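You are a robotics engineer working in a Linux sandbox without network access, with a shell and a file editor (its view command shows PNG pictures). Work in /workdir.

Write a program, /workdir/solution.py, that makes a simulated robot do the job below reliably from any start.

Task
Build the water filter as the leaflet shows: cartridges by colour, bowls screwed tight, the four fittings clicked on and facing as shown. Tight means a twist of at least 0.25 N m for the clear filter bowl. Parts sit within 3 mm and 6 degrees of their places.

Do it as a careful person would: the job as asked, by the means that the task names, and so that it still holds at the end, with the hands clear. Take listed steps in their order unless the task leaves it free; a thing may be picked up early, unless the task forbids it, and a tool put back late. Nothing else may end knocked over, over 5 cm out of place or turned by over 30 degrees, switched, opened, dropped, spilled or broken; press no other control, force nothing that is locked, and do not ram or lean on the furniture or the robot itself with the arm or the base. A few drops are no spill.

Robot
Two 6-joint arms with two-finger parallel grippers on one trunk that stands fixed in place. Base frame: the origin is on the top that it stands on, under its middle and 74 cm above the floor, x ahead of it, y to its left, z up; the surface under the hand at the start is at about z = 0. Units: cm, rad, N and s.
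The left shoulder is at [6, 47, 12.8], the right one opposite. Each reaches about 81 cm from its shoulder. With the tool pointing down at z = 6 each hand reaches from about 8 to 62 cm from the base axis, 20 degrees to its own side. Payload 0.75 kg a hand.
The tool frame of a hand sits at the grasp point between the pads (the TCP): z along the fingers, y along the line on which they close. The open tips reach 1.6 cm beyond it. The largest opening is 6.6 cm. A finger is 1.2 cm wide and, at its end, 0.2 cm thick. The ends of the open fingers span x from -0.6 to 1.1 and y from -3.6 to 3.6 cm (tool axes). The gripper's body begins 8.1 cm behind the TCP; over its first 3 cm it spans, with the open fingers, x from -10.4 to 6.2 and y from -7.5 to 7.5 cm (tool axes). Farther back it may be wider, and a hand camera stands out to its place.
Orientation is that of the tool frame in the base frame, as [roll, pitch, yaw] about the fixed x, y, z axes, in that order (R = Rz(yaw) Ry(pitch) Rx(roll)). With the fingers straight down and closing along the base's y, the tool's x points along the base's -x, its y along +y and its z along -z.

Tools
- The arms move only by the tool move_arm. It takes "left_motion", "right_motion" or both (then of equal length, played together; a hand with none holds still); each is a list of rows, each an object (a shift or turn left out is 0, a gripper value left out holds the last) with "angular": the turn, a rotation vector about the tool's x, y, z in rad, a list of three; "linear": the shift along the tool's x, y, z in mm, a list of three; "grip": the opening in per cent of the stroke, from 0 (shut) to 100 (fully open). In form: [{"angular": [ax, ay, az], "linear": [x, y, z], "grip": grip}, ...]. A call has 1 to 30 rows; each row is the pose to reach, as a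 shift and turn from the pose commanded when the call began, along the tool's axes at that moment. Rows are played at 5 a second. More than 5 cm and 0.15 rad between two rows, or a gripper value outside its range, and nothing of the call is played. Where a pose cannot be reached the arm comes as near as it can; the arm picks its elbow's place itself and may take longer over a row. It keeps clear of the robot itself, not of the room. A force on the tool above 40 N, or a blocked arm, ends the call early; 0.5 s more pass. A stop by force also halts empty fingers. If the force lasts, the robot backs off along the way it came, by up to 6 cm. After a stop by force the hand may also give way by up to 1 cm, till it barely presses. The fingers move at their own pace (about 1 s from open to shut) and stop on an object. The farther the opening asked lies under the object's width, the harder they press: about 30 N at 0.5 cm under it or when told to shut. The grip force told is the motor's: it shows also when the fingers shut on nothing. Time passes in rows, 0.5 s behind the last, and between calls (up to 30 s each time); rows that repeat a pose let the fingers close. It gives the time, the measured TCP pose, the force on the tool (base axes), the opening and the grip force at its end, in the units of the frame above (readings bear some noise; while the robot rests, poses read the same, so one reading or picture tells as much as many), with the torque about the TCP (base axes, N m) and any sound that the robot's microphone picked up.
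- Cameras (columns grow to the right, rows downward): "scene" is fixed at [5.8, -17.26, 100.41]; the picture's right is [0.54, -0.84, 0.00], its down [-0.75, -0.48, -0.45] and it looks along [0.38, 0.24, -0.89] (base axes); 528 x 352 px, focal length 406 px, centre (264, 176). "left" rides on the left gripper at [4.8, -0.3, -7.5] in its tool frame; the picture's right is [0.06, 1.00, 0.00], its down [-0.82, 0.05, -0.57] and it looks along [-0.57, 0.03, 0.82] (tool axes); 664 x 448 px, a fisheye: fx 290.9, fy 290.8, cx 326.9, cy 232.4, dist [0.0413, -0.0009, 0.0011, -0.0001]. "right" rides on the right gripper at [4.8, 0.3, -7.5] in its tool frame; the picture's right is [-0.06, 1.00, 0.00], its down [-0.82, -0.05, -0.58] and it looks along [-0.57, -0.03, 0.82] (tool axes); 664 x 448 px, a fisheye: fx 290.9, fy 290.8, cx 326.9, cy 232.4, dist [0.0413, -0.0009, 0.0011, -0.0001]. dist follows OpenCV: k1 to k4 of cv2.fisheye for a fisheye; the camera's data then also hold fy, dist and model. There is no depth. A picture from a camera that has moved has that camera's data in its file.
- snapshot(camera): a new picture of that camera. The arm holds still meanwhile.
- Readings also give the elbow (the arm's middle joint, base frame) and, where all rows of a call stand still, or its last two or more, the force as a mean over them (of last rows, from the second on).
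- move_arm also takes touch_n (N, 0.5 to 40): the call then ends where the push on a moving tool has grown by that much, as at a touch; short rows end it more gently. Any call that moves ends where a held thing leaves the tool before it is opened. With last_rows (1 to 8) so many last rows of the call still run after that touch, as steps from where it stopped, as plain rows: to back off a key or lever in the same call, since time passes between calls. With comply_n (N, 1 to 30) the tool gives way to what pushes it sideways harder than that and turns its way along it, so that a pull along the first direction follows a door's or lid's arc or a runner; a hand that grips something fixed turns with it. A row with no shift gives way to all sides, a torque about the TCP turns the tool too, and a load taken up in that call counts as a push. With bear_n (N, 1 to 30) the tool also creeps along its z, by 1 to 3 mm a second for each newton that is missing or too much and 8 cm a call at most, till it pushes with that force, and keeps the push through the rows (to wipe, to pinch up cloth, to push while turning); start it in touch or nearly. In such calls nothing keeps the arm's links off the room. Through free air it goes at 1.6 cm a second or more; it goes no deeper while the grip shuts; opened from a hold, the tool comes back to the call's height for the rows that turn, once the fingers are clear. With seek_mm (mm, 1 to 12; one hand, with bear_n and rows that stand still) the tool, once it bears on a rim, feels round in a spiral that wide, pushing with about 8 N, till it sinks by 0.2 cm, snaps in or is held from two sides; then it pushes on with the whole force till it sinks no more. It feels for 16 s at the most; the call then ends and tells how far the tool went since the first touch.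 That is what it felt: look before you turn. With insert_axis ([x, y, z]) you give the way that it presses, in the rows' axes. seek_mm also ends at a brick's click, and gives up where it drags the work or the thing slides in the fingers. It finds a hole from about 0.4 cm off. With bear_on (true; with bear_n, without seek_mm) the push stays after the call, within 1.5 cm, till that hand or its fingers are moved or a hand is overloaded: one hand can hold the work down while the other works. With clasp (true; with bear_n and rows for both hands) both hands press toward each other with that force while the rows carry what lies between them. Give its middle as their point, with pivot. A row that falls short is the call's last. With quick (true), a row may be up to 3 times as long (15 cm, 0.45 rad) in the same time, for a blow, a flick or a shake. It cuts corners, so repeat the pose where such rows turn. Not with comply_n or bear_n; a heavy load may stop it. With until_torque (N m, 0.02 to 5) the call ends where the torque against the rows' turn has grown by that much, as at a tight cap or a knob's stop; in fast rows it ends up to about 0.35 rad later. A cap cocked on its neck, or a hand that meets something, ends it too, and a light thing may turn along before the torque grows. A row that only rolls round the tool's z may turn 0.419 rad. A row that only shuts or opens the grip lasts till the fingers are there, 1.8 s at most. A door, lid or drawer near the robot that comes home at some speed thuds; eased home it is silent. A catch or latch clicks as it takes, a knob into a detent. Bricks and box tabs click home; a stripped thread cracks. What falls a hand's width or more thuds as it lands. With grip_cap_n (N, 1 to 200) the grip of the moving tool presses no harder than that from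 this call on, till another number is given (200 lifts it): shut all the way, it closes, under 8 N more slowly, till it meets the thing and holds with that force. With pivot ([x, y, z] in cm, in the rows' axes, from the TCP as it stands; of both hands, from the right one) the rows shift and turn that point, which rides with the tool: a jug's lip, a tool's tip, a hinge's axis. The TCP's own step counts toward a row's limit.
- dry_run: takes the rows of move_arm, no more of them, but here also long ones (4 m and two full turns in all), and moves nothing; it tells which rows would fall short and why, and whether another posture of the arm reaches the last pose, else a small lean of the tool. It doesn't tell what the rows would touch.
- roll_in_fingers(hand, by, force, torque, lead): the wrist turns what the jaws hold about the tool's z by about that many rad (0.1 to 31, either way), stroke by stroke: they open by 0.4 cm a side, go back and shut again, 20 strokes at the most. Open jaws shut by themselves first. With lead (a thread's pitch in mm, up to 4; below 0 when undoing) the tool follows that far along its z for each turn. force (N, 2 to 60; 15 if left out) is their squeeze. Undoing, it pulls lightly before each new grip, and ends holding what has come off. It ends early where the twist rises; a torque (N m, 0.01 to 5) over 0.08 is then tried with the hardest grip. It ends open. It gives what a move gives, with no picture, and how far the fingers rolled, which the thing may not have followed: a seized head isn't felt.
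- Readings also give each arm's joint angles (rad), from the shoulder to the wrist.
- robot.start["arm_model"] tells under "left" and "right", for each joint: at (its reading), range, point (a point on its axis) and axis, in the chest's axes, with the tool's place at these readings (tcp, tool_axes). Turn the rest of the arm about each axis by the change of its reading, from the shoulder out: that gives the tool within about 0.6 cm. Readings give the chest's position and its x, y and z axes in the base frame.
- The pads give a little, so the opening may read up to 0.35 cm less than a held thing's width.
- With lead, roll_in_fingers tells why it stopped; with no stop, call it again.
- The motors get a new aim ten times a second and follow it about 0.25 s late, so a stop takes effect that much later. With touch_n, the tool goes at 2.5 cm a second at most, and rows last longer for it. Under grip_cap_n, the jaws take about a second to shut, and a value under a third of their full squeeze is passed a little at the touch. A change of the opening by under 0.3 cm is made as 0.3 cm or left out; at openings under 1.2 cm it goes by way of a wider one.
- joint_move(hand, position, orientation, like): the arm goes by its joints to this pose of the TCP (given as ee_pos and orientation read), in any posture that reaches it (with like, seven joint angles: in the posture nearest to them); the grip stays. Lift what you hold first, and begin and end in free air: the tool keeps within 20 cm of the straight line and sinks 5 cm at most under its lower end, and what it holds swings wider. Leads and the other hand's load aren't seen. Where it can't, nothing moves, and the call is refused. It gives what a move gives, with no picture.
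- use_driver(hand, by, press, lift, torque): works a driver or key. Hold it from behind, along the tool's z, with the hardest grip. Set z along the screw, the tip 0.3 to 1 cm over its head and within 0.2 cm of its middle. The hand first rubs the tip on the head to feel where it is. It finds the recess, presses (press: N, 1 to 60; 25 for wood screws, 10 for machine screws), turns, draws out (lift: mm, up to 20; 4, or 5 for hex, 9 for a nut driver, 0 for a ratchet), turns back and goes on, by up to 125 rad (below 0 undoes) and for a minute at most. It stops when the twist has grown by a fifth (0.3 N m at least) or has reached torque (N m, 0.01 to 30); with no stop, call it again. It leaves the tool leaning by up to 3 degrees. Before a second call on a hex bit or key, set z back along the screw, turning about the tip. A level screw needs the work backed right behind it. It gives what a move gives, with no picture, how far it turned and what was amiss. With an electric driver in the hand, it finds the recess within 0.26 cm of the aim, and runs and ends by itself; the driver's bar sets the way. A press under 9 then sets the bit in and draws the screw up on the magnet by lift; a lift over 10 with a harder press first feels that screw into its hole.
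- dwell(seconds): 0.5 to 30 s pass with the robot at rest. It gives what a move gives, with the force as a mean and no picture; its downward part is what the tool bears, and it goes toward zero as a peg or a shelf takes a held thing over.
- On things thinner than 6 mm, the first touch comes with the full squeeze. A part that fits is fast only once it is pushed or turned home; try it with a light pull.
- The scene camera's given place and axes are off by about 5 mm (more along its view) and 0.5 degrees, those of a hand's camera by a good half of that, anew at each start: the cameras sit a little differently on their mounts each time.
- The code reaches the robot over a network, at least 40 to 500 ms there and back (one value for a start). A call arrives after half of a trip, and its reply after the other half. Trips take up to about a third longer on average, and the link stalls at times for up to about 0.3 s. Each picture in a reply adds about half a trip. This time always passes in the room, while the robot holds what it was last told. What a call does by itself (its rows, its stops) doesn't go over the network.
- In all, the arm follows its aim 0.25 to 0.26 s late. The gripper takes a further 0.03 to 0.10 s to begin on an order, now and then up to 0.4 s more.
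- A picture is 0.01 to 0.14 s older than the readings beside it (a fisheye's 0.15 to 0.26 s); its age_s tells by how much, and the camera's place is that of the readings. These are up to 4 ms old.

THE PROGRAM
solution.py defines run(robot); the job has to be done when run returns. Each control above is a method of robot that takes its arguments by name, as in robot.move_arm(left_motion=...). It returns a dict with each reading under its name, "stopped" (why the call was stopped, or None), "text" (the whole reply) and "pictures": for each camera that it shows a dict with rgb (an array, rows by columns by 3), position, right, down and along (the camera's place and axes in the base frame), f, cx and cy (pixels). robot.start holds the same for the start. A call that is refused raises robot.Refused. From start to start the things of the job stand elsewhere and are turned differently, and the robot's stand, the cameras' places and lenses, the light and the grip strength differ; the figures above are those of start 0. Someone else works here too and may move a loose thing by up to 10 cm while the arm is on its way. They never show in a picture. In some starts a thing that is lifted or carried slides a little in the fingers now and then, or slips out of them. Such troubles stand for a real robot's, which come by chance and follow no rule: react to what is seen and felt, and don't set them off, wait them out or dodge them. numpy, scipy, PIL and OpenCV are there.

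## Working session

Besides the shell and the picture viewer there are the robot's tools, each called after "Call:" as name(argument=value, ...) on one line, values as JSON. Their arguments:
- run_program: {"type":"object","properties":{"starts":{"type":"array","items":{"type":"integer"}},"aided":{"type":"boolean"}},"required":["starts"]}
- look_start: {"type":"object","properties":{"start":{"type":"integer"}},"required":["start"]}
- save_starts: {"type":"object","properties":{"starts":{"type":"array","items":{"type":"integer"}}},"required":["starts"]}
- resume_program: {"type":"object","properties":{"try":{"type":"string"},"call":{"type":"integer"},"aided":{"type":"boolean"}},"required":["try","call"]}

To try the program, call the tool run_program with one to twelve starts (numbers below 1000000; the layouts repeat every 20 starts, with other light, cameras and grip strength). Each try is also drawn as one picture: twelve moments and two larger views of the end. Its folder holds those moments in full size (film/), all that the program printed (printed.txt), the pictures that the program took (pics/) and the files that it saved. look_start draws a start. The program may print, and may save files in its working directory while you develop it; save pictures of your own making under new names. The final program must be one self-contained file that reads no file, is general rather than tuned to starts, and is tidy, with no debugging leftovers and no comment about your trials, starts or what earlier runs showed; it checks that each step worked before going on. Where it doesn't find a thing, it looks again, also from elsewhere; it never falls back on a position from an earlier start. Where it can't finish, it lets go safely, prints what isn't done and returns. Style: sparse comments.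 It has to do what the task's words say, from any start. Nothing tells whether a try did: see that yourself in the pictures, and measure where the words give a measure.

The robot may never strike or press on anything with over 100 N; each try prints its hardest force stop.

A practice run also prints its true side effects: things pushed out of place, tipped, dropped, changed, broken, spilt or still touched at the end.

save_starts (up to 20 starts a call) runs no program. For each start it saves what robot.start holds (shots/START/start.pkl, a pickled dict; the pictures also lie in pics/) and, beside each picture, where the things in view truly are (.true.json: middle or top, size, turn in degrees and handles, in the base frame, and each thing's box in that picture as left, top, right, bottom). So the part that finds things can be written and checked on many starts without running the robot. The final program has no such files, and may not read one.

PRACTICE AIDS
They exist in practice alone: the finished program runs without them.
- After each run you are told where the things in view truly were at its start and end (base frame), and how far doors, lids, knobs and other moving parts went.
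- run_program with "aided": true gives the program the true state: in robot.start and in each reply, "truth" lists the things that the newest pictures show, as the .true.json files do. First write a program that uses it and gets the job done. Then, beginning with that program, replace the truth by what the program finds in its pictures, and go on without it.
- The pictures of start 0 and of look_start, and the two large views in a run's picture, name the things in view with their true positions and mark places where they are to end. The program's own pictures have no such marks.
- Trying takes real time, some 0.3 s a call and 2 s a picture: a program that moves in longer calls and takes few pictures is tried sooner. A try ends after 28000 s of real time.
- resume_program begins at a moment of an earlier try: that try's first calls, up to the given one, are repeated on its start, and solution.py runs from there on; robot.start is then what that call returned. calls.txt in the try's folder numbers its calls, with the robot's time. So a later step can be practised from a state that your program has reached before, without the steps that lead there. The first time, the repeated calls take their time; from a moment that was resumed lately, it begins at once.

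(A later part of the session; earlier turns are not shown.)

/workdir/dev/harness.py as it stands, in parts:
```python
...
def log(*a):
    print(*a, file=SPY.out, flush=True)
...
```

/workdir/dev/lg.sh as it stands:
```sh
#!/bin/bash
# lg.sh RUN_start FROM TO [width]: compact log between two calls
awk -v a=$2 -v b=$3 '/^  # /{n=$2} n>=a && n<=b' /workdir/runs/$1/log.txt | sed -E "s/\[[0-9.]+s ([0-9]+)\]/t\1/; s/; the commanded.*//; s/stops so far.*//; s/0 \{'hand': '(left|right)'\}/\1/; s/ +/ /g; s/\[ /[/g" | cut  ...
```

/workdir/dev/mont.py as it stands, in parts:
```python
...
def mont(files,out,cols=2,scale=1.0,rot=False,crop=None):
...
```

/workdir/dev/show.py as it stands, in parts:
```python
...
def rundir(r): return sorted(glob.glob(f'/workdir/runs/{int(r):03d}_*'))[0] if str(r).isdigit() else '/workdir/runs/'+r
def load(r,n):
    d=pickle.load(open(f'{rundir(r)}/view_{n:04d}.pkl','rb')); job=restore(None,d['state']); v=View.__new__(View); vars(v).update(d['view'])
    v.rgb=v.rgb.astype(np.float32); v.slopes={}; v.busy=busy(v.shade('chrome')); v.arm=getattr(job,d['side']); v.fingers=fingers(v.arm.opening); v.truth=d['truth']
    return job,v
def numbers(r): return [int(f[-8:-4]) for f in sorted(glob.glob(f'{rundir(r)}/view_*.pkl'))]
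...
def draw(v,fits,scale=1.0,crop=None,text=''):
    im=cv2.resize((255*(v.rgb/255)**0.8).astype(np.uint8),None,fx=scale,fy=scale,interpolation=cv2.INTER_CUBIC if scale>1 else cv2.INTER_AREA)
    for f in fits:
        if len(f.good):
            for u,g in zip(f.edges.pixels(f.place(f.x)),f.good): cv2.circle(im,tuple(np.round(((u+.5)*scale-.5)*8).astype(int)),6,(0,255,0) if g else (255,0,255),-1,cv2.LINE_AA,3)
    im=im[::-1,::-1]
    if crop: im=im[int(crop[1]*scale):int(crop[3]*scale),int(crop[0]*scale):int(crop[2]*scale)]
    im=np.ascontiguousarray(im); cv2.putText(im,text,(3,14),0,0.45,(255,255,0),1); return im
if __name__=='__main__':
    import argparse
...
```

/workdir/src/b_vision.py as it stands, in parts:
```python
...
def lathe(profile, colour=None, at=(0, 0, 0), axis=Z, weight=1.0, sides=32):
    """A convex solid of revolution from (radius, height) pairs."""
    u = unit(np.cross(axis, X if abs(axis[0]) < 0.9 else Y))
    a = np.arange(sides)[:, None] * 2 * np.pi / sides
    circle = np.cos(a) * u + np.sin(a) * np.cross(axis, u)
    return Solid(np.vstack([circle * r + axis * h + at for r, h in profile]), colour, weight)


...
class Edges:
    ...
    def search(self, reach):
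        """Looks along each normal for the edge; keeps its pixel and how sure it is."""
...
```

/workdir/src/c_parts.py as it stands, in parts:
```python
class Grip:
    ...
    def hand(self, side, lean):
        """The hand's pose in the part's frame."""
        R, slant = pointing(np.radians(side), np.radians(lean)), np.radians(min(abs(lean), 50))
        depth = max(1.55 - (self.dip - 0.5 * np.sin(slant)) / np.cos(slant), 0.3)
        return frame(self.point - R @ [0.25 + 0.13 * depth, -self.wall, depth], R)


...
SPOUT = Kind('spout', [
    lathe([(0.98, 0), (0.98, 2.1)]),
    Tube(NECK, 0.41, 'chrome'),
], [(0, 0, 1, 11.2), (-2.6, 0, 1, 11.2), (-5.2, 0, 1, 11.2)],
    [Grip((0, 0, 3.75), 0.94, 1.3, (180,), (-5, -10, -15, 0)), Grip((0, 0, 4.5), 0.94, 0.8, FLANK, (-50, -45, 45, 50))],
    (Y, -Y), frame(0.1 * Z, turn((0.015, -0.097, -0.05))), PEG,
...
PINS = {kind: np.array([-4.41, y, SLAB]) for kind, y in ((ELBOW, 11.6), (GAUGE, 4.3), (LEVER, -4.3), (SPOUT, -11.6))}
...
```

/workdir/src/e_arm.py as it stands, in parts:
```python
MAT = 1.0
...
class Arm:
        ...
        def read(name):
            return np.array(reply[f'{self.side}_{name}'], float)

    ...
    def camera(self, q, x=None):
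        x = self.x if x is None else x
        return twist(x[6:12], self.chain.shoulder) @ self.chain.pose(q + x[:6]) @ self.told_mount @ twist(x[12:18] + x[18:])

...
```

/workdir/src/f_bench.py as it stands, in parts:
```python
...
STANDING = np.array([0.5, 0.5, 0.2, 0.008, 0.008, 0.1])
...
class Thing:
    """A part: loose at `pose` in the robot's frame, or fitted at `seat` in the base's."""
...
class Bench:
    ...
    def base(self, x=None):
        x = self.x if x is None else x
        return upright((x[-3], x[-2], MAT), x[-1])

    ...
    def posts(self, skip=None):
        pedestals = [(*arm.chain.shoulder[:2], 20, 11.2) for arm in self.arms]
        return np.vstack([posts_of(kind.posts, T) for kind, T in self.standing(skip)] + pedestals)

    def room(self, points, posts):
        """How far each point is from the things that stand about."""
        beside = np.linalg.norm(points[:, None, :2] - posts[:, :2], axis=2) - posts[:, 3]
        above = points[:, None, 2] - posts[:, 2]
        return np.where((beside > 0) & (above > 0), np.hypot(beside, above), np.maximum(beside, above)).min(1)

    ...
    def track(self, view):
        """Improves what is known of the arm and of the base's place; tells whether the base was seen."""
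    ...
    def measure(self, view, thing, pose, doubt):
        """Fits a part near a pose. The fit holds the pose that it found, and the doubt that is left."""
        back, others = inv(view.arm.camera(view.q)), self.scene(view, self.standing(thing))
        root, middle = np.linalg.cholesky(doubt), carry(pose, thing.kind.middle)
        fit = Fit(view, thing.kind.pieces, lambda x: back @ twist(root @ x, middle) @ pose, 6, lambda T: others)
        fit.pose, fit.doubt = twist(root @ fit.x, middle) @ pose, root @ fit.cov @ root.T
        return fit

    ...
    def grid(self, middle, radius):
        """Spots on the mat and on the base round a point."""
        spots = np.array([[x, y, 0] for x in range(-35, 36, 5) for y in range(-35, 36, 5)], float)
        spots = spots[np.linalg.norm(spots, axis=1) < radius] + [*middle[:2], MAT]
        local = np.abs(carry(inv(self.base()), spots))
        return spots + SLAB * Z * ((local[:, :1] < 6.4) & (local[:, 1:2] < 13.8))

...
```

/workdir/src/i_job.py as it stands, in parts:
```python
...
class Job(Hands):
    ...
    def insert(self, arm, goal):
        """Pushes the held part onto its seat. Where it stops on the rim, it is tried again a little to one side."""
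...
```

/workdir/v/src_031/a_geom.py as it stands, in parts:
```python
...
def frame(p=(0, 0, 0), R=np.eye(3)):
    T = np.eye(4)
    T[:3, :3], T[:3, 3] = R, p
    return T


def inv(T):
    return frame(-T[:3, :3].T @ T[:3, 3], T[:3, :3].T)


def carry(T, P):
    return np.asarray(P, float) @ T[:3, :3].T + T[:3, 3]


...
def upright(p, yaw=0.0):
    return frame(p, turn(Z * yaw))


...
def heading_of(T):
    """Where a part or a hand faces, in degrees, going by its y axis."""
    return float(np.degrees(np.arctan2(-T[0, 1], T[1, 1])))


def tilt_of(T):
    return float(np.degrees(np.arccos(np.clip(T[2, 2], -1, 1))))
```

```bash
cd /workdir; dev/lg.sh 033_start4 43 60 200; echo; dev/lg.sh 033_start1 43 58 200; python3 dev/show.py 033_start4 46 49 53 57 -s 0.9 -c 2
```

```text
 # 43 t113 move_arm 15 [24.31, -35.19, 25.14] F [2.0, 0.0, -0.1] T [0.13, -0.14, -0.01] o 6.6 0.1 
43 travel (right [24. -36. 25.]t180h20) -> None
CHECKPOINT 0043 43 clock 113.1
===== spout [-4.41 -11.6 2.6 ]
43 PLACE spout[30.43 -20.08 1.05]t6h-4 <9.1 right g12 lean 0 side 180 hand h178 l0 goal [-4.41 -11.6 2.6 ]t0h-0>
 # 44 t120 move_arm 30 [28.4, -22.96, 17.68] F [-5.7, -6.3, -3.1] T [-0.13, 0.24, -0.06] o 2.69 0.2 
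 # 45 t123 move_arm 13 [29.76, -18.93, 14.84] F [0.1, 1.0, -0.4] T [0.19, -0.01, 0.0] o 2.69 0.1 
45 travel (right [29.75 -20.1 14.48]t174h176) -> None
 # 46 t123 snapshot right 19
 fit 46 base 0.96 153 |x|=0.5 [0.3 -0.24 0.28 0.03 -0.18 -0.16]
 fit 46 spout 0.62 43 |x|=1.6 [-0. -1.45 0.09 -0.05 -0.03 0.72]
 # 47 t125 joint_move right [29.71, -20.13, 14.75] F [7.1, 8.4, 2.5] T [-0.26, 0.16, 0.01] o 2.69 0.1 
 # 48 t126 joint_move right [29.69, -20.17, 14.73] F [2.5, 1.7, 1.2] T [-0.13, 0.2, 0.03] o 2.69 0.0 
48 settle ([29.75 -21.24 14.49]t174h178 0.20) -> True
 # 49 t131 move_arm 18 [29.77, -20.26, 5.75] F [-1.3, -0.9, -2.2] T [0.19, -0.21, 0.05] o 2.69 0.1 
 # 50 t131 snapshot right 20
 fit 50 base 1.00 60 |x|=0.6 [-0.45 0.01 0.29 0.11 -0.17 0. ]
 fit 50 spout 0.54 48 |x|=1.2 [0.62 -0.74 -0.38 0.47 0.11 0.19]
 # 51 t132 joint_move right [29.98, -20.29, 5.76] F [-6.6, -5.4, -1.2] T [0.23, -0.23, 0.07] o 2.69 0.0 
 # 52 t133 joint_move right [30.02, -20.29, 5.79] F [-0.9, -1.2, -2.5] T [0.26, -0.14, -0.01] o 2.69 0.0 
52 settle ([29.95 -21.41 5.47]t174h178 0.20) -> True
 # 53 t134 joint_move right [29.96, -20.38, 5.26] F [0.7, 2.6, 4.6] T [-0.2, 0.17, 0.0] o 2.69 0.1 
 # 54 t136 joint_move right [29.97, -20.41, 5.21] F [2.2, 1.7, -0.1] T [-0.24, 0.19, 0.01] o 2.69 0.1 
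54 settle ([29.95 -21.41 5.02]t174h178 0.08 [0. 0. 1.]) -> True
 # 55 t137 move_arm 3 {'grip_cap_n': 200} [29.97, -20.4, 5.22] F [3.3, 1.5, 0.7] T [-0.19, 0.19, -0.05] o 0.71 26.9 
 # 56 t140 move_arm 7 [29.96, -20.42, 7.63] F [0.1, 0.1, -1.5] T [-0.1, 0.17, -0.01] o 0.71 26.7 
 # 57 t140 snapshot right 21
 fit 57 base 0.97 88 |x|=0.3 [0.08 0.12 0.12 0.05 -0.21 0. ]
 fit 57 spout 0.00 0 |x|=1.4 [-1.36 0.02 -0.16 -0. -0.02 0. ]
 fit 57 spout 0.00 0 |x|=2.7 [-1.11 -2.45 -0.35 0.32 -0.01 -0.17]
 # 58 t140 snapshot right 22
 fit 58 base 0.97 90 |x|=0.2 [0.07 -0. 0.09 0.05 -0.19 -0.06]
 fit 58 spout 0.17 9 |x|=0.4 [-0.41 0.12 -0.03 -0.01 -0.01 0. ]
 fit 58 spout 0.00 0 |x|=2.4 [-1.08 -2.09 -0.31 0.28 -0.01 -0.14]
 held [30.61 -21.4 3.46]t6h-2 hold [0.32 0. 4.05] lean 0.1 truth None
!! 58 pick: Trouble the spout is not seen in the hand
 # 59 t143 move_arm 5 [29.92, -20.46, 10.66] F [0.2, 0.5, -2.1] T [-0.06, 0.07, -0.04] o 0.71 26.7 
59 travel (right [29.92 -21.41 10.52]t174h178) -> None
 # 60 t143 snapshot right 23
 fit 60 base 0.96 105 |x|=0.4 [-0. -0.31 -0.19 0.01 0.07 -0.22]
 fit 60 spout 0.63 36 |x|=0.4 [-0.32 -0.22 -0.01 0.03 -0.01 -0.01]
 fit 60 spout 0.71 36 |x|=0.4 [-0.14 0.31 0.18 -0.03 -0.02 -0.01]
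 held [30.51 -21.4 6.44]t6h-2 hold [0.24 -0.01 4.05] lean 0.1 truth None

 # 43 t104 move_arm 13 [23.59, -36.48, 25.1] F [0.7, 2.1, -0.7] T [0.04, -0.01, -0.02] o 6.59 0.2 
43 travel (right [24. -36. 25.]t180h20) -> None
CHECKPOINT 0043 43 clock 104.1
===== spout [-4.41 -11.6 2.6 ]
43 PLACE spout[24.62 -22.38 1.15]t6h-7 <9.0 right g12 lean 0 side 180 hand h177 l0 goal [-4.41 -11.6 2.6 ]t0h-0>
 # 44 t111 move_arm 30 [23.97, -26.31, 17.65] F [-1.2, -3.0, 2.5] T [-0.18, 0.2, -0.04] o 2.69 0.0 
 # 45 t114 move_arm 13 [23.98, -23.08, 14.76] F [-1.4, -1.9, -1.8] T [0.17, -0.18, -0.01] o 2.69 0.1 
45 travel (right [23.94 -22.37 14.59]t174h173) -> None
 # 46 t114 snapshot right 19
 fit 46 base 0.95 157 |x|=0.9 [-0.6 0.06 -0.6 0.16 -0.05 -0.1 ]
 fit 46 spout 0.73 48 |x|=2.1 [0.79 -1.6 -0.01 -0.05 0.01 1.19]
 # 47 t116 joint_move right [24.69, -24.16, 14.66] F [4.9, 9.6, 2.8] T [-0.21, 0.1, -0.03] o 2.69 0.0 
 # 48 t116 joint_move right [24.71, -24.2, 14.66] F [-1.0, 0.2, -1.5] T [0.01, -0.07, 0.03] o 2.69 0.1 
48 settle ([24.61 -23.58 14.58]t174h177 0.20) -> True
 # 49 t121 move_arm 18 [24.8, -24.28, 5.67] F [2.3, 2.0, -0.5] T [-0.11, 0.03, 0.02] o 2.69 0.0 
 # 50 t121 snapshot right 20
 fit 50 base 0.95 72 |x|=0.7 [-0.34 0.2 0.47 0.12 -0.07 0.22]
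 fit 50 spout 0.82 89 |x|=2.2 [2.12 -0.26 0.33 0.21 0.23 -0.49]
 # 51 t122 joint_move right [25.42, -24.31, 5.73] F [-6.1, -7.1, -0.9] T [0.12, -0.18, 0.04] o 2.69 0.0 
 # 52 t123 joint_move right [25.42, -24.31, 5.73] F [0.6, 1.6, -2.1] T [-0.03, -0.04, 0.06] o 2.69 0.1 
52 settle ([25.38 -23.63 5.67]t174h177 0.20) -> True
 # 53 t124 joint_move right [25.49, -24.29, 5.34] F [0.9, 2.0, 6.5] T [-0.17, 0.18, 0.0] o 2.69 0.2 
 # 54 t125 joint_move right [25.45, -24.28, 5.29] F [0.0, 1.2, -1.8] T [0.12, -0.13, 0.04] o 2.69 0.0 
54 settle ([25.38 -23.63 5.22]t174h177 0.08 [0. 0. 1.]) -> True
 # 55 t126 move_arm 3 {'grip_cap_n': 200} [25.6, -24.34, 5.33] F [3.4, 1.5, -0.2] T [-0.16, 0.15, -0.1] o 0.54 26.6 
 # 56 t129 move_arm 7 [25.58, -24.46, 7.77] F [0.8, 1.1, -1.7] T [0.0, 0.06, -0.05] o 0.42 27.4 
!! 56 pick: Trouble the spout left the fingers
 # 57 t130 move_arm 3 {'grip_cap_n': 200} [25.56, -24.42, 7.79] F [-2.4, -1.7, -2.3] T [0.08, -0.1, 0.02] o 1.63 0.1 
 # 58 t133 move_arm 10 [25.52, -24.32, 17.48] F [1.2, 2.6, 0.6] T [-0.28, 0.11, -0.03] o 1.63 0.1 
58 free_hands () -> None
```

View /workdir/v/a.png

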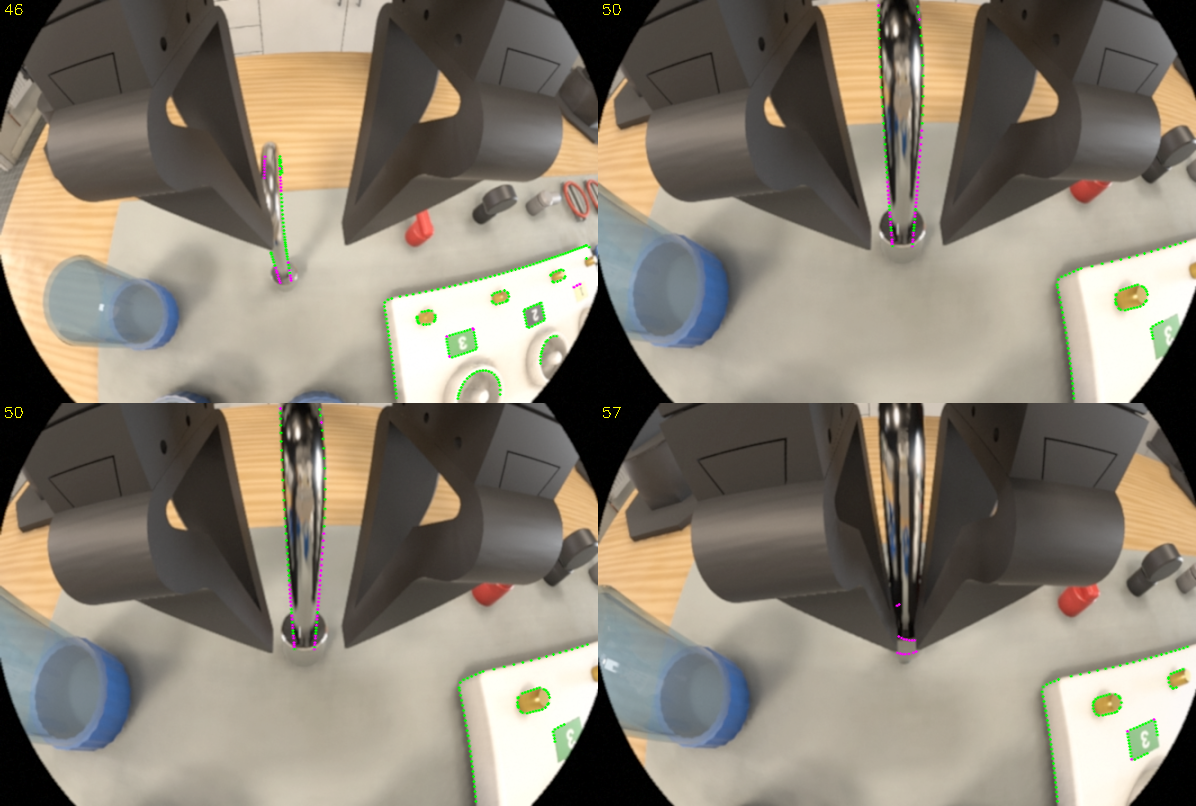

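```bash
cd /workdir; cat /tmp/e.py | head -60; grep -n "spout" v/src_031/c_parts.py; sed -n '/^SPOUT/,/^SLAB/p' v/src_031/c_parts.py; grep -n NECK v/src_031/c_parts.py; for s in 8 9 10 12 13 14 15 16 17 18 19; do grep -E "PLACE spout" runs/031_start$s/log.txt | sed -E 's/ +/ /g' | cut -c1-120 | sed "s/^/$s: /"; done; cat dev/vis.py | head -30
```

```text
import sys; sys.path.insert(0,'/workdir/dev')
from show import *
truth={8:3,9:-3,10:-3,11:11,12:-2,13:-5,14:2,15:-3,16:0,17:2,18:-2,19:1}
ims=[]
for s in truth:
    r=f'031_start{s}'; out=[]
    for n in numbers(r)[-(4 if s not in (12,19) else 1):]:
        job,v=load(r,n); job.track(v); t=next(t for t in job.things if t.kind is SPOUT); S=job.base()@frame(PINS[SPOUT])
        f=job.measure(v,t,S,np.diag(np.array([0.05,0.05,0.12,0.01,0.01,0.1])**2)); off=inv(S)@f.pose
        out.append(f'{n} z{v.arm.hand()[2,3]:.0f} {f.share:.2f} {heading_of(off):5.1f}+-{57*np.sqrt(f.doubt[5,5]):.1f}')
        if v.arm.hand()[2,3]>14: ims.append(draw(v,[f],1.5,(250,120,420,380),f'{s} {heading_of(off):.1f}'))
    print(s,truth[s],' | '.join(out))
mont(ims,'/workdir/v/a.png',cols=5)
105:SPOUT = Kind('spout', [
SPOUT = Kind('spout', [
    lathe([(0.98, 0), (0.98, 2.1)]),
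    lathe([(0.91, 2.1), (0.91, 2.2)], 'mirror', weight=3),  # its shoulder mirrors the gripper
    Tube(NECK, 0.47, 'chrome'),
], [(0, 0, 1, 11), (-2.6, 0, 1, 11), (-5.2, 0, 1, 11)],
    [Grip((0, 0, 3.75), 0.94, 1.3, (180,), (-5, -10, -15, 0)), Grip((0, 0, 4.5), 0.94, 0.8, FLANK, (-50, -45, 45, 50))],
    (Y, -Y), frame(0.1 * Z, turn((0.015, -0.097, -0.05))), PEG,
    faces=True, pushes=(3,), pushed_at=(2.2, 1.15), clarity=0.45)
SPOUT.grips[0].pieces = [*SPOUT.pieces[:2], Tube(NECK, 0.47, None)]
SPOUT.grips[0].play = np.array([1, 0.15, 0.3, 0.01, 0.01, 0.01])

SLAB = 2.6
67:NECK = np.vstack([2.2 * Z, 2.33 * ARCH[:13] + [-2.33, 0, 8.12], 1.35 * ARCH[12:] + [-3.84, 0, 9.1], [-5.19, 0, 8]])
108:    Tube(NECK, 0.47, 'chrome'),
113:SPOUT.grips[0].pieces = [*SPOUT.pieces[:2], Tube(NECK, 0.47, None)]
8: 908 PLACE spout[ 25.4 -26.78 1.15]t6h-2 <10.0 right g12 lean 5 side 180 hand h-179 l5 goal [ -4.41 -11.6 2.6 ]t0h-0>
9: 850 PLACE spout[ 23.16 -20.84 1.15]t6h-1 <10.0 right g12 lean 5 side 180 hand h-179 l5 goal [ -4.41 -11.6 2.6 ]t0h-0>
10: 750 PLACE spout[ 30.26 -19.73 1.17]t6h-5 <9.9 right g12 lean 5 side 180 hand h179 l5 goal [ -4.41 -11.6 2.6 ]t0h-0>
12: 776 PLACE spout[ 26.84 -25.46 1.14]t6h0 <10.0 right g12 lean 5 side 180 hand h-178 l5 goal [ -4.41 -11.6 2.6 ]t0h-0>
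13: 785 PLACE spout[ 22.56 -20.95 1.15]t6h-3 <9.9 right g12 lean 5 side 180 hand h179 l5 goal [ -4.41 -11.6 2.6 ]t0h-0>
14: 754 PLACE spout[ 29.96 -22.85 1.18]t6h-3 <9.9 right g12 lean 5 side 180 hand h178 l5 goal [ -4.41 -11.6 2.6 ]t0h-0>
15: 745 PLACE spout[ 27.9 -25.25 1.08]t6h1 <10.0 right g12 lean 5 side 180 hand h-177 l5 goal [ -4.41 -11.6 2.6 ]t0h-0>
16: 804 PLACE spout[ 23.58 -24.92 1.08]t6h-1 <10.0 right g12 lean 5 side 180 hand h-179 l5 goal [ -4.41 -11.6 2.6 ]t0h-0>
17: 741 PLACE spout[ 25.98 -26.52 1.12]t6h0 <10.0 right g12 lean 5 side 180 hand h-178 l5 goal [ -4.41 -11.6 2.6 ]t0h-0>
18: 800 PLACE spout[ 26.37 -22.75 1.06]t6h-6 <9.8 right g12 lean 5 side 180 hand h-178 l5 goal [ -4.41 -11.6 2.6 ]t0h-0>
19: 787 PLACE spout[ 31.9 -23.34 1.16]t6h-4 <9.9 right g12 lean 5 side 180 hand h179 l5 goal [ -4.41 -11.6 2.6 ]t0h-0>
import sys; sys.path.insert(0,'/workdir/dev')
from data import *
import glob,json,time
for _f in sorted(glob.glob('/workdir/src/*.py')): exec(compile(open(_f).read(),_f,'exec'))
def draw(view,items,scale=2,crop=None,flip=True):
    im=cv2.resize(view.rgb.astype(np.uint8),None,fx=scale,fy=scale,interpolation=cv2.INTER_CUBIC)
    for e in items:
        for i,u in enumerate(e.uv):
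            cv2.circle(im,tuple(np.round(((u+.5)*scale-.5)*8).astype(int)),6,(0,255,255),-1,cv2.LINE_AA,3)
            if hasattr(e,'found') and e.sure[i]>0.3: cv2.circle(im,tuple(np.round(((e.found[i]+.5)*scale-.5)*8).astype(int)),5,(255,0,255),-1,cv2.LINE_AA,3)
    if flip: im=im[::-1,::-1]
    if crop: im=im[int(crop[1]*scale):int(crop[3]*scale),int(crop[0]*scale):int(crop[2]*scale)]
    return np.ascontiguousarray(im)
def toolT(r,n): return frame(r[n+'_ee_pos'],Rotation.from_euler('xyz',r[n+'_orientation']).as_matrix())
def sil(p,eye):
    front=p.planes[:,:3]@eye+p.planes[:,3]>0
    rim=front[p.faces[:,0]]!=front[p.faces[:,1]]
    n=unit(np.cross(p.a[rim]-eye,p.b[rim]-eye)); return n*np.sign(n@(eye-p.centre))[:,None]
def sdist(P,T,rays,index):
    eye=inv(T)[:3,3]; loc=rays@T[:3,:3]; r=np.zeros(len(rays))
    for i in set(index):
        m=index==i
        if isinstance(P[i],Tube):
            a,b=P[i].path[:-1]-eye,P[i].path[1:]-eye; L=loc[m][:,None]
            pa=a-(L*a).sum(2,keepdims=True)*L; pb=b-(L*b).sum(2,keepdims=True)*L; d=pb-pa
            t=np.clip(-(pa*d).sum(2)/((d*d).sum(2)+1e-12),0,1)[...,None]; dist=np.linalg.norm(pa+t*d,axis=2)
            r[m]=291*((dist-P[i].radius)/np.linalg.norm(a,axis=1)).min(1)
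        else: r[m]=291*(loc[m]@sil(P[i],eye).T).max(1)
    return r
def bundle(model,D,free,views,Ts,oths,reaches=(14,10,8,6,4,3,2,2),prior=None,fixpose=False):
```

```bash
cd /workdir; cat > /tmp/sp1.py <<'E'
import sys; sys.path.insert(0,'/workdir/dev')
from show import *
import re
from multiprocessing import Pool
FOOT=SPOUT.pieces[0]; TUBE=SPOUT.pieces[1]
def disc(w): return lathe([(0.91, 2.1), (0.91, 2.2)], 'mirror', weight=w)
M={'tube':[FOOT,TUBE],'both1':[FOOT,disc(1),TUBE],'both3':[FOOT,disc(3),TUBE],'disc':SPOUT.grips[0].pieces}
def one(r):
    L=open(rundir(r)+'/log.txt').read().split('\n'); k=next((i for i,l in enumerate(L) if 'PLACE spout' in l),None)
    if k is None: return r,None
    n0=int(L[k].split()[0]); N=numbers(r); after=[n for n in N if n>n0][:3]
    first=int(next(l for l in L if l.startswith('CHECKPOINT')).split()[2]); surv=[n for n in N if n<=first][-3:]
    job,v=load(r,after[2]); job.track(v)
    out=[]
    # reference: in-hand disc at the moment of the grasp
    j2,v2=load(r,after[1]); j2.track(v2); t=next(t for t in j2.things if t.kind is SPOUT); SPOUT.pieces=M['disc']
    f=j2.measure(v2,t,t.pose,np.diag(np.array([0.5,0.5,0.05,0.008,0.008,0.02])**2)); ref=carry(inv(j2.base())@f.pose,2.2*Z); out.append(f'ref {ref} {f.share:.2f}')
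    for name in ('tube','both1','both3'):
        SPOUT.pieces=M[name]; got=None; line=f'   {name}:'
        for n in surv:
            job,v=load(r,n); job.track(v); job.things=[t for t in job.things if t.kind is not SPOUT]
            spots=job.grid(v.arm.camera(v.q)[:3,3],33); free=spots[job.room(spots*[1,1,0]+MAT*Z,job.posts())>-1.5]*[1,1,0]+MAT*Z
            fs=job.search(v,Thing(SPOUT,frame(),STANDING),[upright(p,job.x[-1])@SPOUT.rest for p in free],STANDING)
            if fs: 
                T=inv(job.base())@fs[0].pose; line+=f' {(carry(T,2.2*Z)-ref)[:2]} {fs[0].share:.2f}/{fs[0].count:.0f} h{heading_of(T):.0f}'; got=T if got is None else got
            else: line+=' -'
        if got is not None:
            line+=' || '; doubt=np.diag((0.5*STANDING)**2)
            for n,slack in zip(after,(0.8,0.25)):
                job,v=load(r,n); job.track(v); t=next(t for t in job.things if t.kind is SPOUT)
                f=job.measure(v,t,job.base()@got,doubt+np.diag(np.r_[slack,slack,0.08,0.004,0.004,0.01]**2)); got=inv(job.base())@f.pose; doubt=f.doubt
                line+=f' {carry(got,2.2*Z)-ref} {f.share:.2f} h{heading_of(got):.0f}'
        out.append(line)
    return r,out
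if __name__=='__main__':
    for r,out in Pool(8).map(one,[f'031_start{s}' for s in range(8,20)]+['033_start1','033_start4','033_start11']):
        if out: print(r,re.sub(' +',' ','\n'.join(out)))
E
nproc; time python3 /tmp/sp1.py
```

```text
2
031_start8 ref [ -9.12 -21.6 2.42] 1.00
 tube: [ 0.02 -0.22] 0.57/51 h-5 [-0.43 -0.02] 0.67/35 h-1 [23.88 -6.58] 0.60/35 h-7 || [ 0.56 -0.08 -0.24] 0.62 h-3 [ 1.25 0.01 -0.32] 0.30 h-2
 both1: [-0.02 -0.05] 0.60/63 h-4 [-0.41 0.08] 0.71/45 h-0 - || [-0.01 -0.03 -0.16] 0.73 h-3 [ 0.52 -0.02 -0.09] 0.52 h-3
 both3: [-0.05 0.01] 0.61/83 h-4 [-0.49 0.07] 0.78/69 h-0 - || [-0.03 -0.01 -0.12] 0.69 h-3 [ 0.02 -0. 0.08] 0.67 h-3
031_start9 ref [ -9.22 -21.68 2.38] 1.00
 tube: [0.16 0.2 ] 0.58/52 h-2 [ 0.06 -0. ] 0.67/36 h-1 [22.71 -6.2 ] 0.63/38 h-7 || [ 0.18 -0.14 -0.08] 0.62 h-5 [ 0.72 -0.27 -0.07] 0.55 h-5
 both1: [0.16 0.18] 0.61/64 h-2 [0.12 0.06] 0.63/41 h-0 [22.71 -6.2 ] 0.57/38 h-7 || [-0.39 -0.16 -0.1 ] 0.64 h-6 [-0.01 -0.02 -0. ] 0.50 h-4
 both3: [0.11 0.13] 0.69/93 h-3 [0.12 0.08] 0.73/65 h-0 - || [-0.41 -0.15 -0.09] 0.57 h-6 [ 0.01 -0.01 0.1 ] 0.64 h-4
031_start10 ref [ -9.2 -21.56 2.38] 0.69
 tube: - [-0.29 -0.22] 0.65/33 h-2 [23.07 -6.56] 0.67/40 h-7 || [-0.34 -0.21 -0.12] 0.74 h-6 [ 0.37 -0.06 -0.02] 0.75 h-5
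 both1: [ 0.05 -0.16] 0.60/63 h-4 [-0.42 -0.07] 0.73/45 h1 - || [-0.14 -0.2 -0.18] 0.58 h-6 [-0.02 -0.14 -0. ] 0.36 h-5
 both3: [ 0.04 -0.14] 0.67/90 h-4 [-0.39 -0.02] 0.74/64 h-0 - || [-0.42 -0.23 -0.17] 0.58 h-6 [-0.02 -0.01 -0.1 ] 0.62 h-5
031_start11 ref [ -9.1 -21.63 2.44] 0.85
 tube: - [-0.01 -0.08] 0.69/35 h-0 [22.51 -3.63] 0.65/40 h2 || [ 0.15 -0.06 -0.19] 0.69 h-3 [ 0.74 -0.1 -0.33] 0.42 h-3
 both1: - [-0.02 -0.01] 0.69/42 h0 - || [-0.07 -0.02 -0.18] 0.72 h-3 [ 0.54 -0.07 -0.16] 0.52 h-3
 both3: [-0.05 -0.01] 0.60/81 h-4 [-0.02 0.03] 0.83/67 h0 - || [-0.07 -0.02 -0.21] 0.61 h-3 [ 0. -0. 0.02] 0.65 h-3
031_start12 ref [ -9.19 -21.59 2.36] 0.95
 tube: - [ 0.05 -0.24] 0.71/36 h-2 - || [ 0. -0.21 -0.03] 0.74 h-6 [ 0.61 -0.2 -0.08] 0.46 h-5
 both1: [ 0.05 -0.08] 0.57/60 h-3 [ 0.05 -0.06] 0.68/42 h-1 - || [-0.42 -0.2 -0.19] 0.71 h-6 [-0.02 -0.01 -0.12] 0.45 h-6
 both3: [ 0.05 -0.06] 0.62/83 h-3 [ 0.05 -0.04] 0.78/64 h-1 - || [ 0. -0.09 -0.21] 0.59 h-5 [0.01 0. 0.05] 0.70 h-5
031_start13 ref [ -9.16 -21.64 2.37] 1.00
 tube: [ 0.05 -0.17] 0.58/51 h-5 [22.74 -6.17] 0.67/30 h-9 [23.25 -6.71] 0.62/36 h-7 || [ 0.09 -0.21 -0.16] 0.64 h-6 [ 0.52 -0.1 -0.04] 0.61 h-4
 both1: - [-0.02 -0.04] 0.58/36 h-1 [23.19 -6.7 ] 0.57/36 h-7 || [-0.35 -0.2 -0.14] 0.63 h-6 [-0.01 -0. -0.04] 0.58 h-5
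 both3: [ 0.02 -0.01] 0.57/76 h-3 [-0.05 -0.01] 0.71/60 h-1 - || [-0.36 -0.22 -0.21] 0.57 h-6 [-0.01 -0. -0.05] 0.65 h-6
031_start14 ref [ -9.3 -21.58 2.35] 0.92
 tube: - [ 0.19 -0.11] 0.66/33 h-1 [27.18 -1.86] 0.68/36 h4 || [ 0.27 -0.05 -0.07] 0.73 h-3 [ 0.78 -0.08 -0.1 ] 0.55 h-3
 both1: [ 0.21 -0.05] 0.62/65 h-3 [ 0.12 -0.05] 0.61/38 h-0 [27.47 -1.83] 0.63/37 h4 || [-0.03 -0.07 -0.12] 0.69 h-4 [-0.01 -0.03 0.01] 0.63 h-4
 both3: [ 0.2 -0. ] 0.70/95 h-3 [ 0.15 -0. ] 0.72/62 h-1 - || [-0.03 -0.02 -0.08] 0.66 h-3 [-0.01 -0. -0.04] 0.70 h-3
031_start15 ref [ -9.19 -21.57 2.35] 1.00
 tube: - [0.06 0.01] 0.69/36 h-0 [10.78 3.19] 0.56/45 h-1 || [ 0.45 -0.1 -0.08] 0.59 h-4 [ 0.65 -0.23 -0.08] 0.58 h-4
 both1: - [0.12 0.02] 0.71/45 h-0 - || [-0.16 -0.18 -0.05] 0.59 h-6 [ 0.02 -0.05 0.14] 0.61 h-5
 both3: - [0.13 0.02] 0.75/64 h-0 - || [-0.06 -0.02 -0.07] 0.62 h-3 [ 0.02 -0.01 0.12] 0.75 h-2
031_start16 ref [ -9.24 -21.55 2.36] 0.93
 tube: [0.13 0.23] 0.60/54 h1 [-0.31 -0.07] 0.79/42 h-1 [25.11 -7.79] 0.64/37 h-9 || [ 0.59 -0.06 -0.09] 0.64 h-3 [ 0.94 -0.01 -0.17] 0.38 h-2
 both1: [ 0.15 -0.13] 0.60/62 h-3 [-0.46 -0.04] 0.78/51 h-0 - || [-0.04 -0.05 -0.09] 0.72 h-3 [-0. -0.02 0.02] 0.55 h-4
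 both3: [ 0.11 -0.1 ] 0.59/78 h-3 [-0.47 -0.03] 0.83/73 h-0 - || [-0.04 -0.03 -0.08] 0.70 h-3 [ 0.02 -0. 0.11] 0.68 h-3
031_start17 ref [ -9.36 -21.59 2.36] 0.92
 tube: - [ 0.27 -0.21] 0.64/32 h-2 [24.97 -5.72] 0.62/35 h-7 || [ 0.39 -0.03 -0.05] 0.65 h-3 [ 0.81 -0.06 -0.12] 0.60 h-3
 both1: - [0.25 0.01] 0.73/45 h-0 - || [-0.44 -0.07 -0.09] 0.69 h-5 [-0.01 -0.01 0. ] 0.66 h-5
 both3: [ 0.21 -0.07] 0.57/74 h-4 [0.25 0.02] 0.76/65 h-0 - || [-0.03 -0.02 -0.1 ] 0.61 h-4 [ 0.01 -0.01 0.05] 0.72 h-4
031_start18 ref [ -9.17 -21.61 2.3 ] 0.86
 tube: [ 0.09 -0.1 ] 0.62/56 h-4 [ 0.13 -0.2 ] 0.66/33 h-2 [24.41 -8.55] 0.62/36 h-12 || [ 0.04 -0.1 -0.07] 0.63 h-5 [ 0.6 -0.02 0.11] 0.83 h-4
 both1: [0.07 0.01] 0.59/62 h-3 [-0.55 -0.07] 0.69/43 h-0 - || [ 0.04 -0.05 -0.07] 0.66 h-5 [ 0.55 -0.03 0.1 ] 0.58 h-4
 both3: - [-0.37 0.1 ] 0.70/65 h1 - || [ 0.02 0.01 -0.08] 0.71 h-4 [0.01 0.01 0.1 ] 0.71 h-3
031_start19 ref [ -9.28 -21.66 2.38] 1.00
 tube: - [0.21 0.02] 0.71/37 h0 [22.93 -3.08] 0.63/40 h4 || [ 0.31 -0.06 -0.08] 0.73 h-3 [ 0.69 -0.07 -0.28] 0.62 h-3
 both1: [0.25 0.13] 0.60/64 h-3 [0.11 0.05] 0.75/48 h0 [22.78 -3.09] 0.59/41 h4 || [-0.04 -0.02 -0.1 ] 0.70 h-3 [ 0.01 -0. 0.03] 0.53 h-3
 both3: [0.2 0.04] 0.65/88 h-3 [0.09 0.07] 0.82/72 h1 - || [-0.06 0. -0.15] 0.63 h-3 [0.01 0. 0.04] 0.71 h-3
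033_start1 ref [ -9.15 -21.6 2.38] 0.97
 tube: - [-0.02 -0.06] 0.78/40 h-1 - || [ 0.17 -0.04 -0.11] 0.70 h-0 [ 0.87 -0.07 -0.12] 0.77 h-1
 both1: [ 0.02 -0.07] 0.59/59 h-4 [-0.01 -0.03] 0.80/49 h-1 - || [-0.05 -0.05 -0.16] 0.65 h-1 [-0. -0.02 0.01] 0.61 h-1
 both3: [ 0.01 -0.03] 0.67/83 h-4 [-0.03 -0.01] 0.86/71 h-1 - || [-0.06 -0.03 -0.15] 0.55 h-1 [ 0.04 -0.02 0.12] 0.77 h-1
033_start4 ref [ -9.19 -21.57 2.29] 0.97
 tube: - [ 0.05 -0.1 ] 0.80/40 h-1 - || [-0.27 0.09 -0.04] 0.51 h1 [ 0.63 -0.04 0.14] 0.66 h2
 both1: [0.1 0. ] 0.61/64 h-3 [ 0.03 -0.03] 0.80/51 h-1 - || [ 0.05 0.08 -0.04] 0.48 h0 [ 0.05 -0.02 0.15] 0.68 h0
 both3: [0.05 0. ] 0.70/94 h-4 [0.07 0.01] 0.78/69 h-0 - || [ 0.03 -0.01 -0.04] 0.62 h-1 [ 0.05 -0.02 0.17] 0.81 h-1
033_start11 ref [ -9.14 -21.59 2.44] 1.00
 tube: - [ 0.03 -0.12] 0.71/36 h-0 [22.59 -3.68] 0.65/40 h3 || [ 0.08 0.13 -0.17] 0.57 h1 [ 0.76 0.01 -0.14] 0.70 h1
 both1: [ 0.01 -0.09] 0.57/60 h-3 [ 0.04 -0.04] 0.75/46 h0 [22.59 -3.68] 0.59/40 h3 || [ 0.01 0.11 -0.28] 0.55 h0 [-0.03 -0.03 -0.08] 0.57 h0
 both3: [-0. -0.06] 0.68/91 h-3 [-0.06 -0.02] 0.79/64 h1 - || [-0.02 0.03 -0.25] 0.66 h-0 [ 0.02 -0. 0.1 ] 0.75 h-0
real	1m25.082s
user	2m46.862s
sys	0m1.144s
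```

```bash
cd /workdir; cat > /tmp/e2.py <<'E'
import sys; sys.path.insert(0,'/workdir/dev')
from show import *
FOOT=SPOUT.pieces[0]; TUBE=SPOUT.pieces[-1]
def disc(w): return lathe([(0.91, 2.1), (0.91, 2.2)], 'mirror', weight=w)
M={'tube':[FOOT,TUBE],'both1':[FOOT,disc(1),TUBE],'both3':[FOOT,disc(3),TUBE]}
truth={8:3,9:-3,10:-3,11:11,12:-2,13:-5,14:2,15:-3,16:0,17:2,18:-2,19:1}
ims=[]
for s in truth:
    r=f'031_start{s}'
    for n in numbers(r)[-4:]:
        job,v=load(r,n); 
        if v.arm.hand()[2,3]<14 or v.arm.held: continue
        job.track(v); t=next(t for t in job.things if t.kind is SPOUT); S=job.base()@frame(PINS[SPOUT]); out=[]
        for name,P in M.items():
            SPOUT.pieces=P
            for sp in ([0.05,0.05,0.12,0.01,0.01,0.1],[0.16,0.16,0.3,0.03,0.03,0.08]):
                f=job.measure(v,t,S,np.diag(np.array(sp)**2)); off=inv(S)@f.pose
                out.append(f'{name} {f.share:.2f} {heading_of(off):5.1f} t{tilt_of(off):.0f}')
        print(s,truth[s],n,f'z{v.arm.hand()[2,3]:.0f}',' | '.join(out)); ims.append(draw(v,[f],1.5,(250,120,420,380),f'{s} {n} {heading_of(off):.1f}'))
mont(ims[-15:],'/workdir/v/a.png',cols=5)
E
python3 /tmp/e2.py
```

```text
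8 3 940 z17 tube 0.79  -0.5 t0 | tube 0.78  -0.7 t1 | both1 0.64  -0.4 t0 | both1 0.66  -0.7 t1 | both3 0.55  -0.5 t1 | both3 0.62  -0.5 t1
9 -3 880 z18 tube 0.63  -3.5 t1 | tube 0.74  -3.4 t2 | both1 0.55  -3.6 t1 | both1 0.65  -3.7 t2 | both3 0.59  -3.2 t1 | both3 0.61  -3.6 t1
10 -3 780 z17 tube 0.74  -2.5 t0 | tube 0.79  -2.8 t1 | both1 0.62  -2.5 t0 | both1 0.65  -2.7 t1 | both3 0.57  -2.4 t0 | both3 0.56  -2.8 t1
11 11 984 z18 tube 0.60   3.7 t0 | tube 0.69   4.0 t1 | both1 0.51   3.7 t0 | both1 0.64   4.3 t1 | both3 0.45   3.8 t0 | both3 0.63   4.6 t2
13 -5 817 z17 tube 0.68  -3.1 t0 | tube 0.77  -3.7 t1 | both1 0.53  -3.1 t0 | both1 0.66  -3.7 t1 | both3 0.52  -3.1 t1 | both3 0.59  -3.4 t1
14 2 788 z17 tube 0.79  -0.2 t1 | tube 0.80  -0.2 t1 | both1 0.63  -0.3 t1 | both1 0.70  -0.1 t1 | both3 0.60  -0.2 t1 | both3 0.63   0.0 t1
15 -3 775 z18 tube 0.59  -4.1 t0 | tube 0.69  -4.2 t1 | both1 0.50  -3.9 t0 | both1 0.62  -4.3 t1 | both3 0.54  -3.7 t1 | both3 0.66  -4.3 t1
16 0 836 z18 tube 0.68  -1.0 t1 | tube 0.67  -1.4 t2 | both1 0.51  -1.2 t1 | both1 0.56  -1.7 t1 | both3 0.57  -1.3 t1 | both3 0.63  -2.1 t1
17 2 771 z17 tube 0.76  -1.2 t1 | tube 0.85  -1.5 t1 | both1 0.62  -1.2 t1 | both1 0.69  -1.6 t1 | both3 0.67  -1.2 t1 | both3 0.66  -1.6 t1
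18 -2 830 z18 tube 0.74  -1.8 t0 | tube 0.79  -1.9 t1 | both1 0.64  -1.8 t0 | both1 0.71  -2.0 t1 | both3 0.64  -1.8 t1 | both3 0.66  -1.9 t1
```

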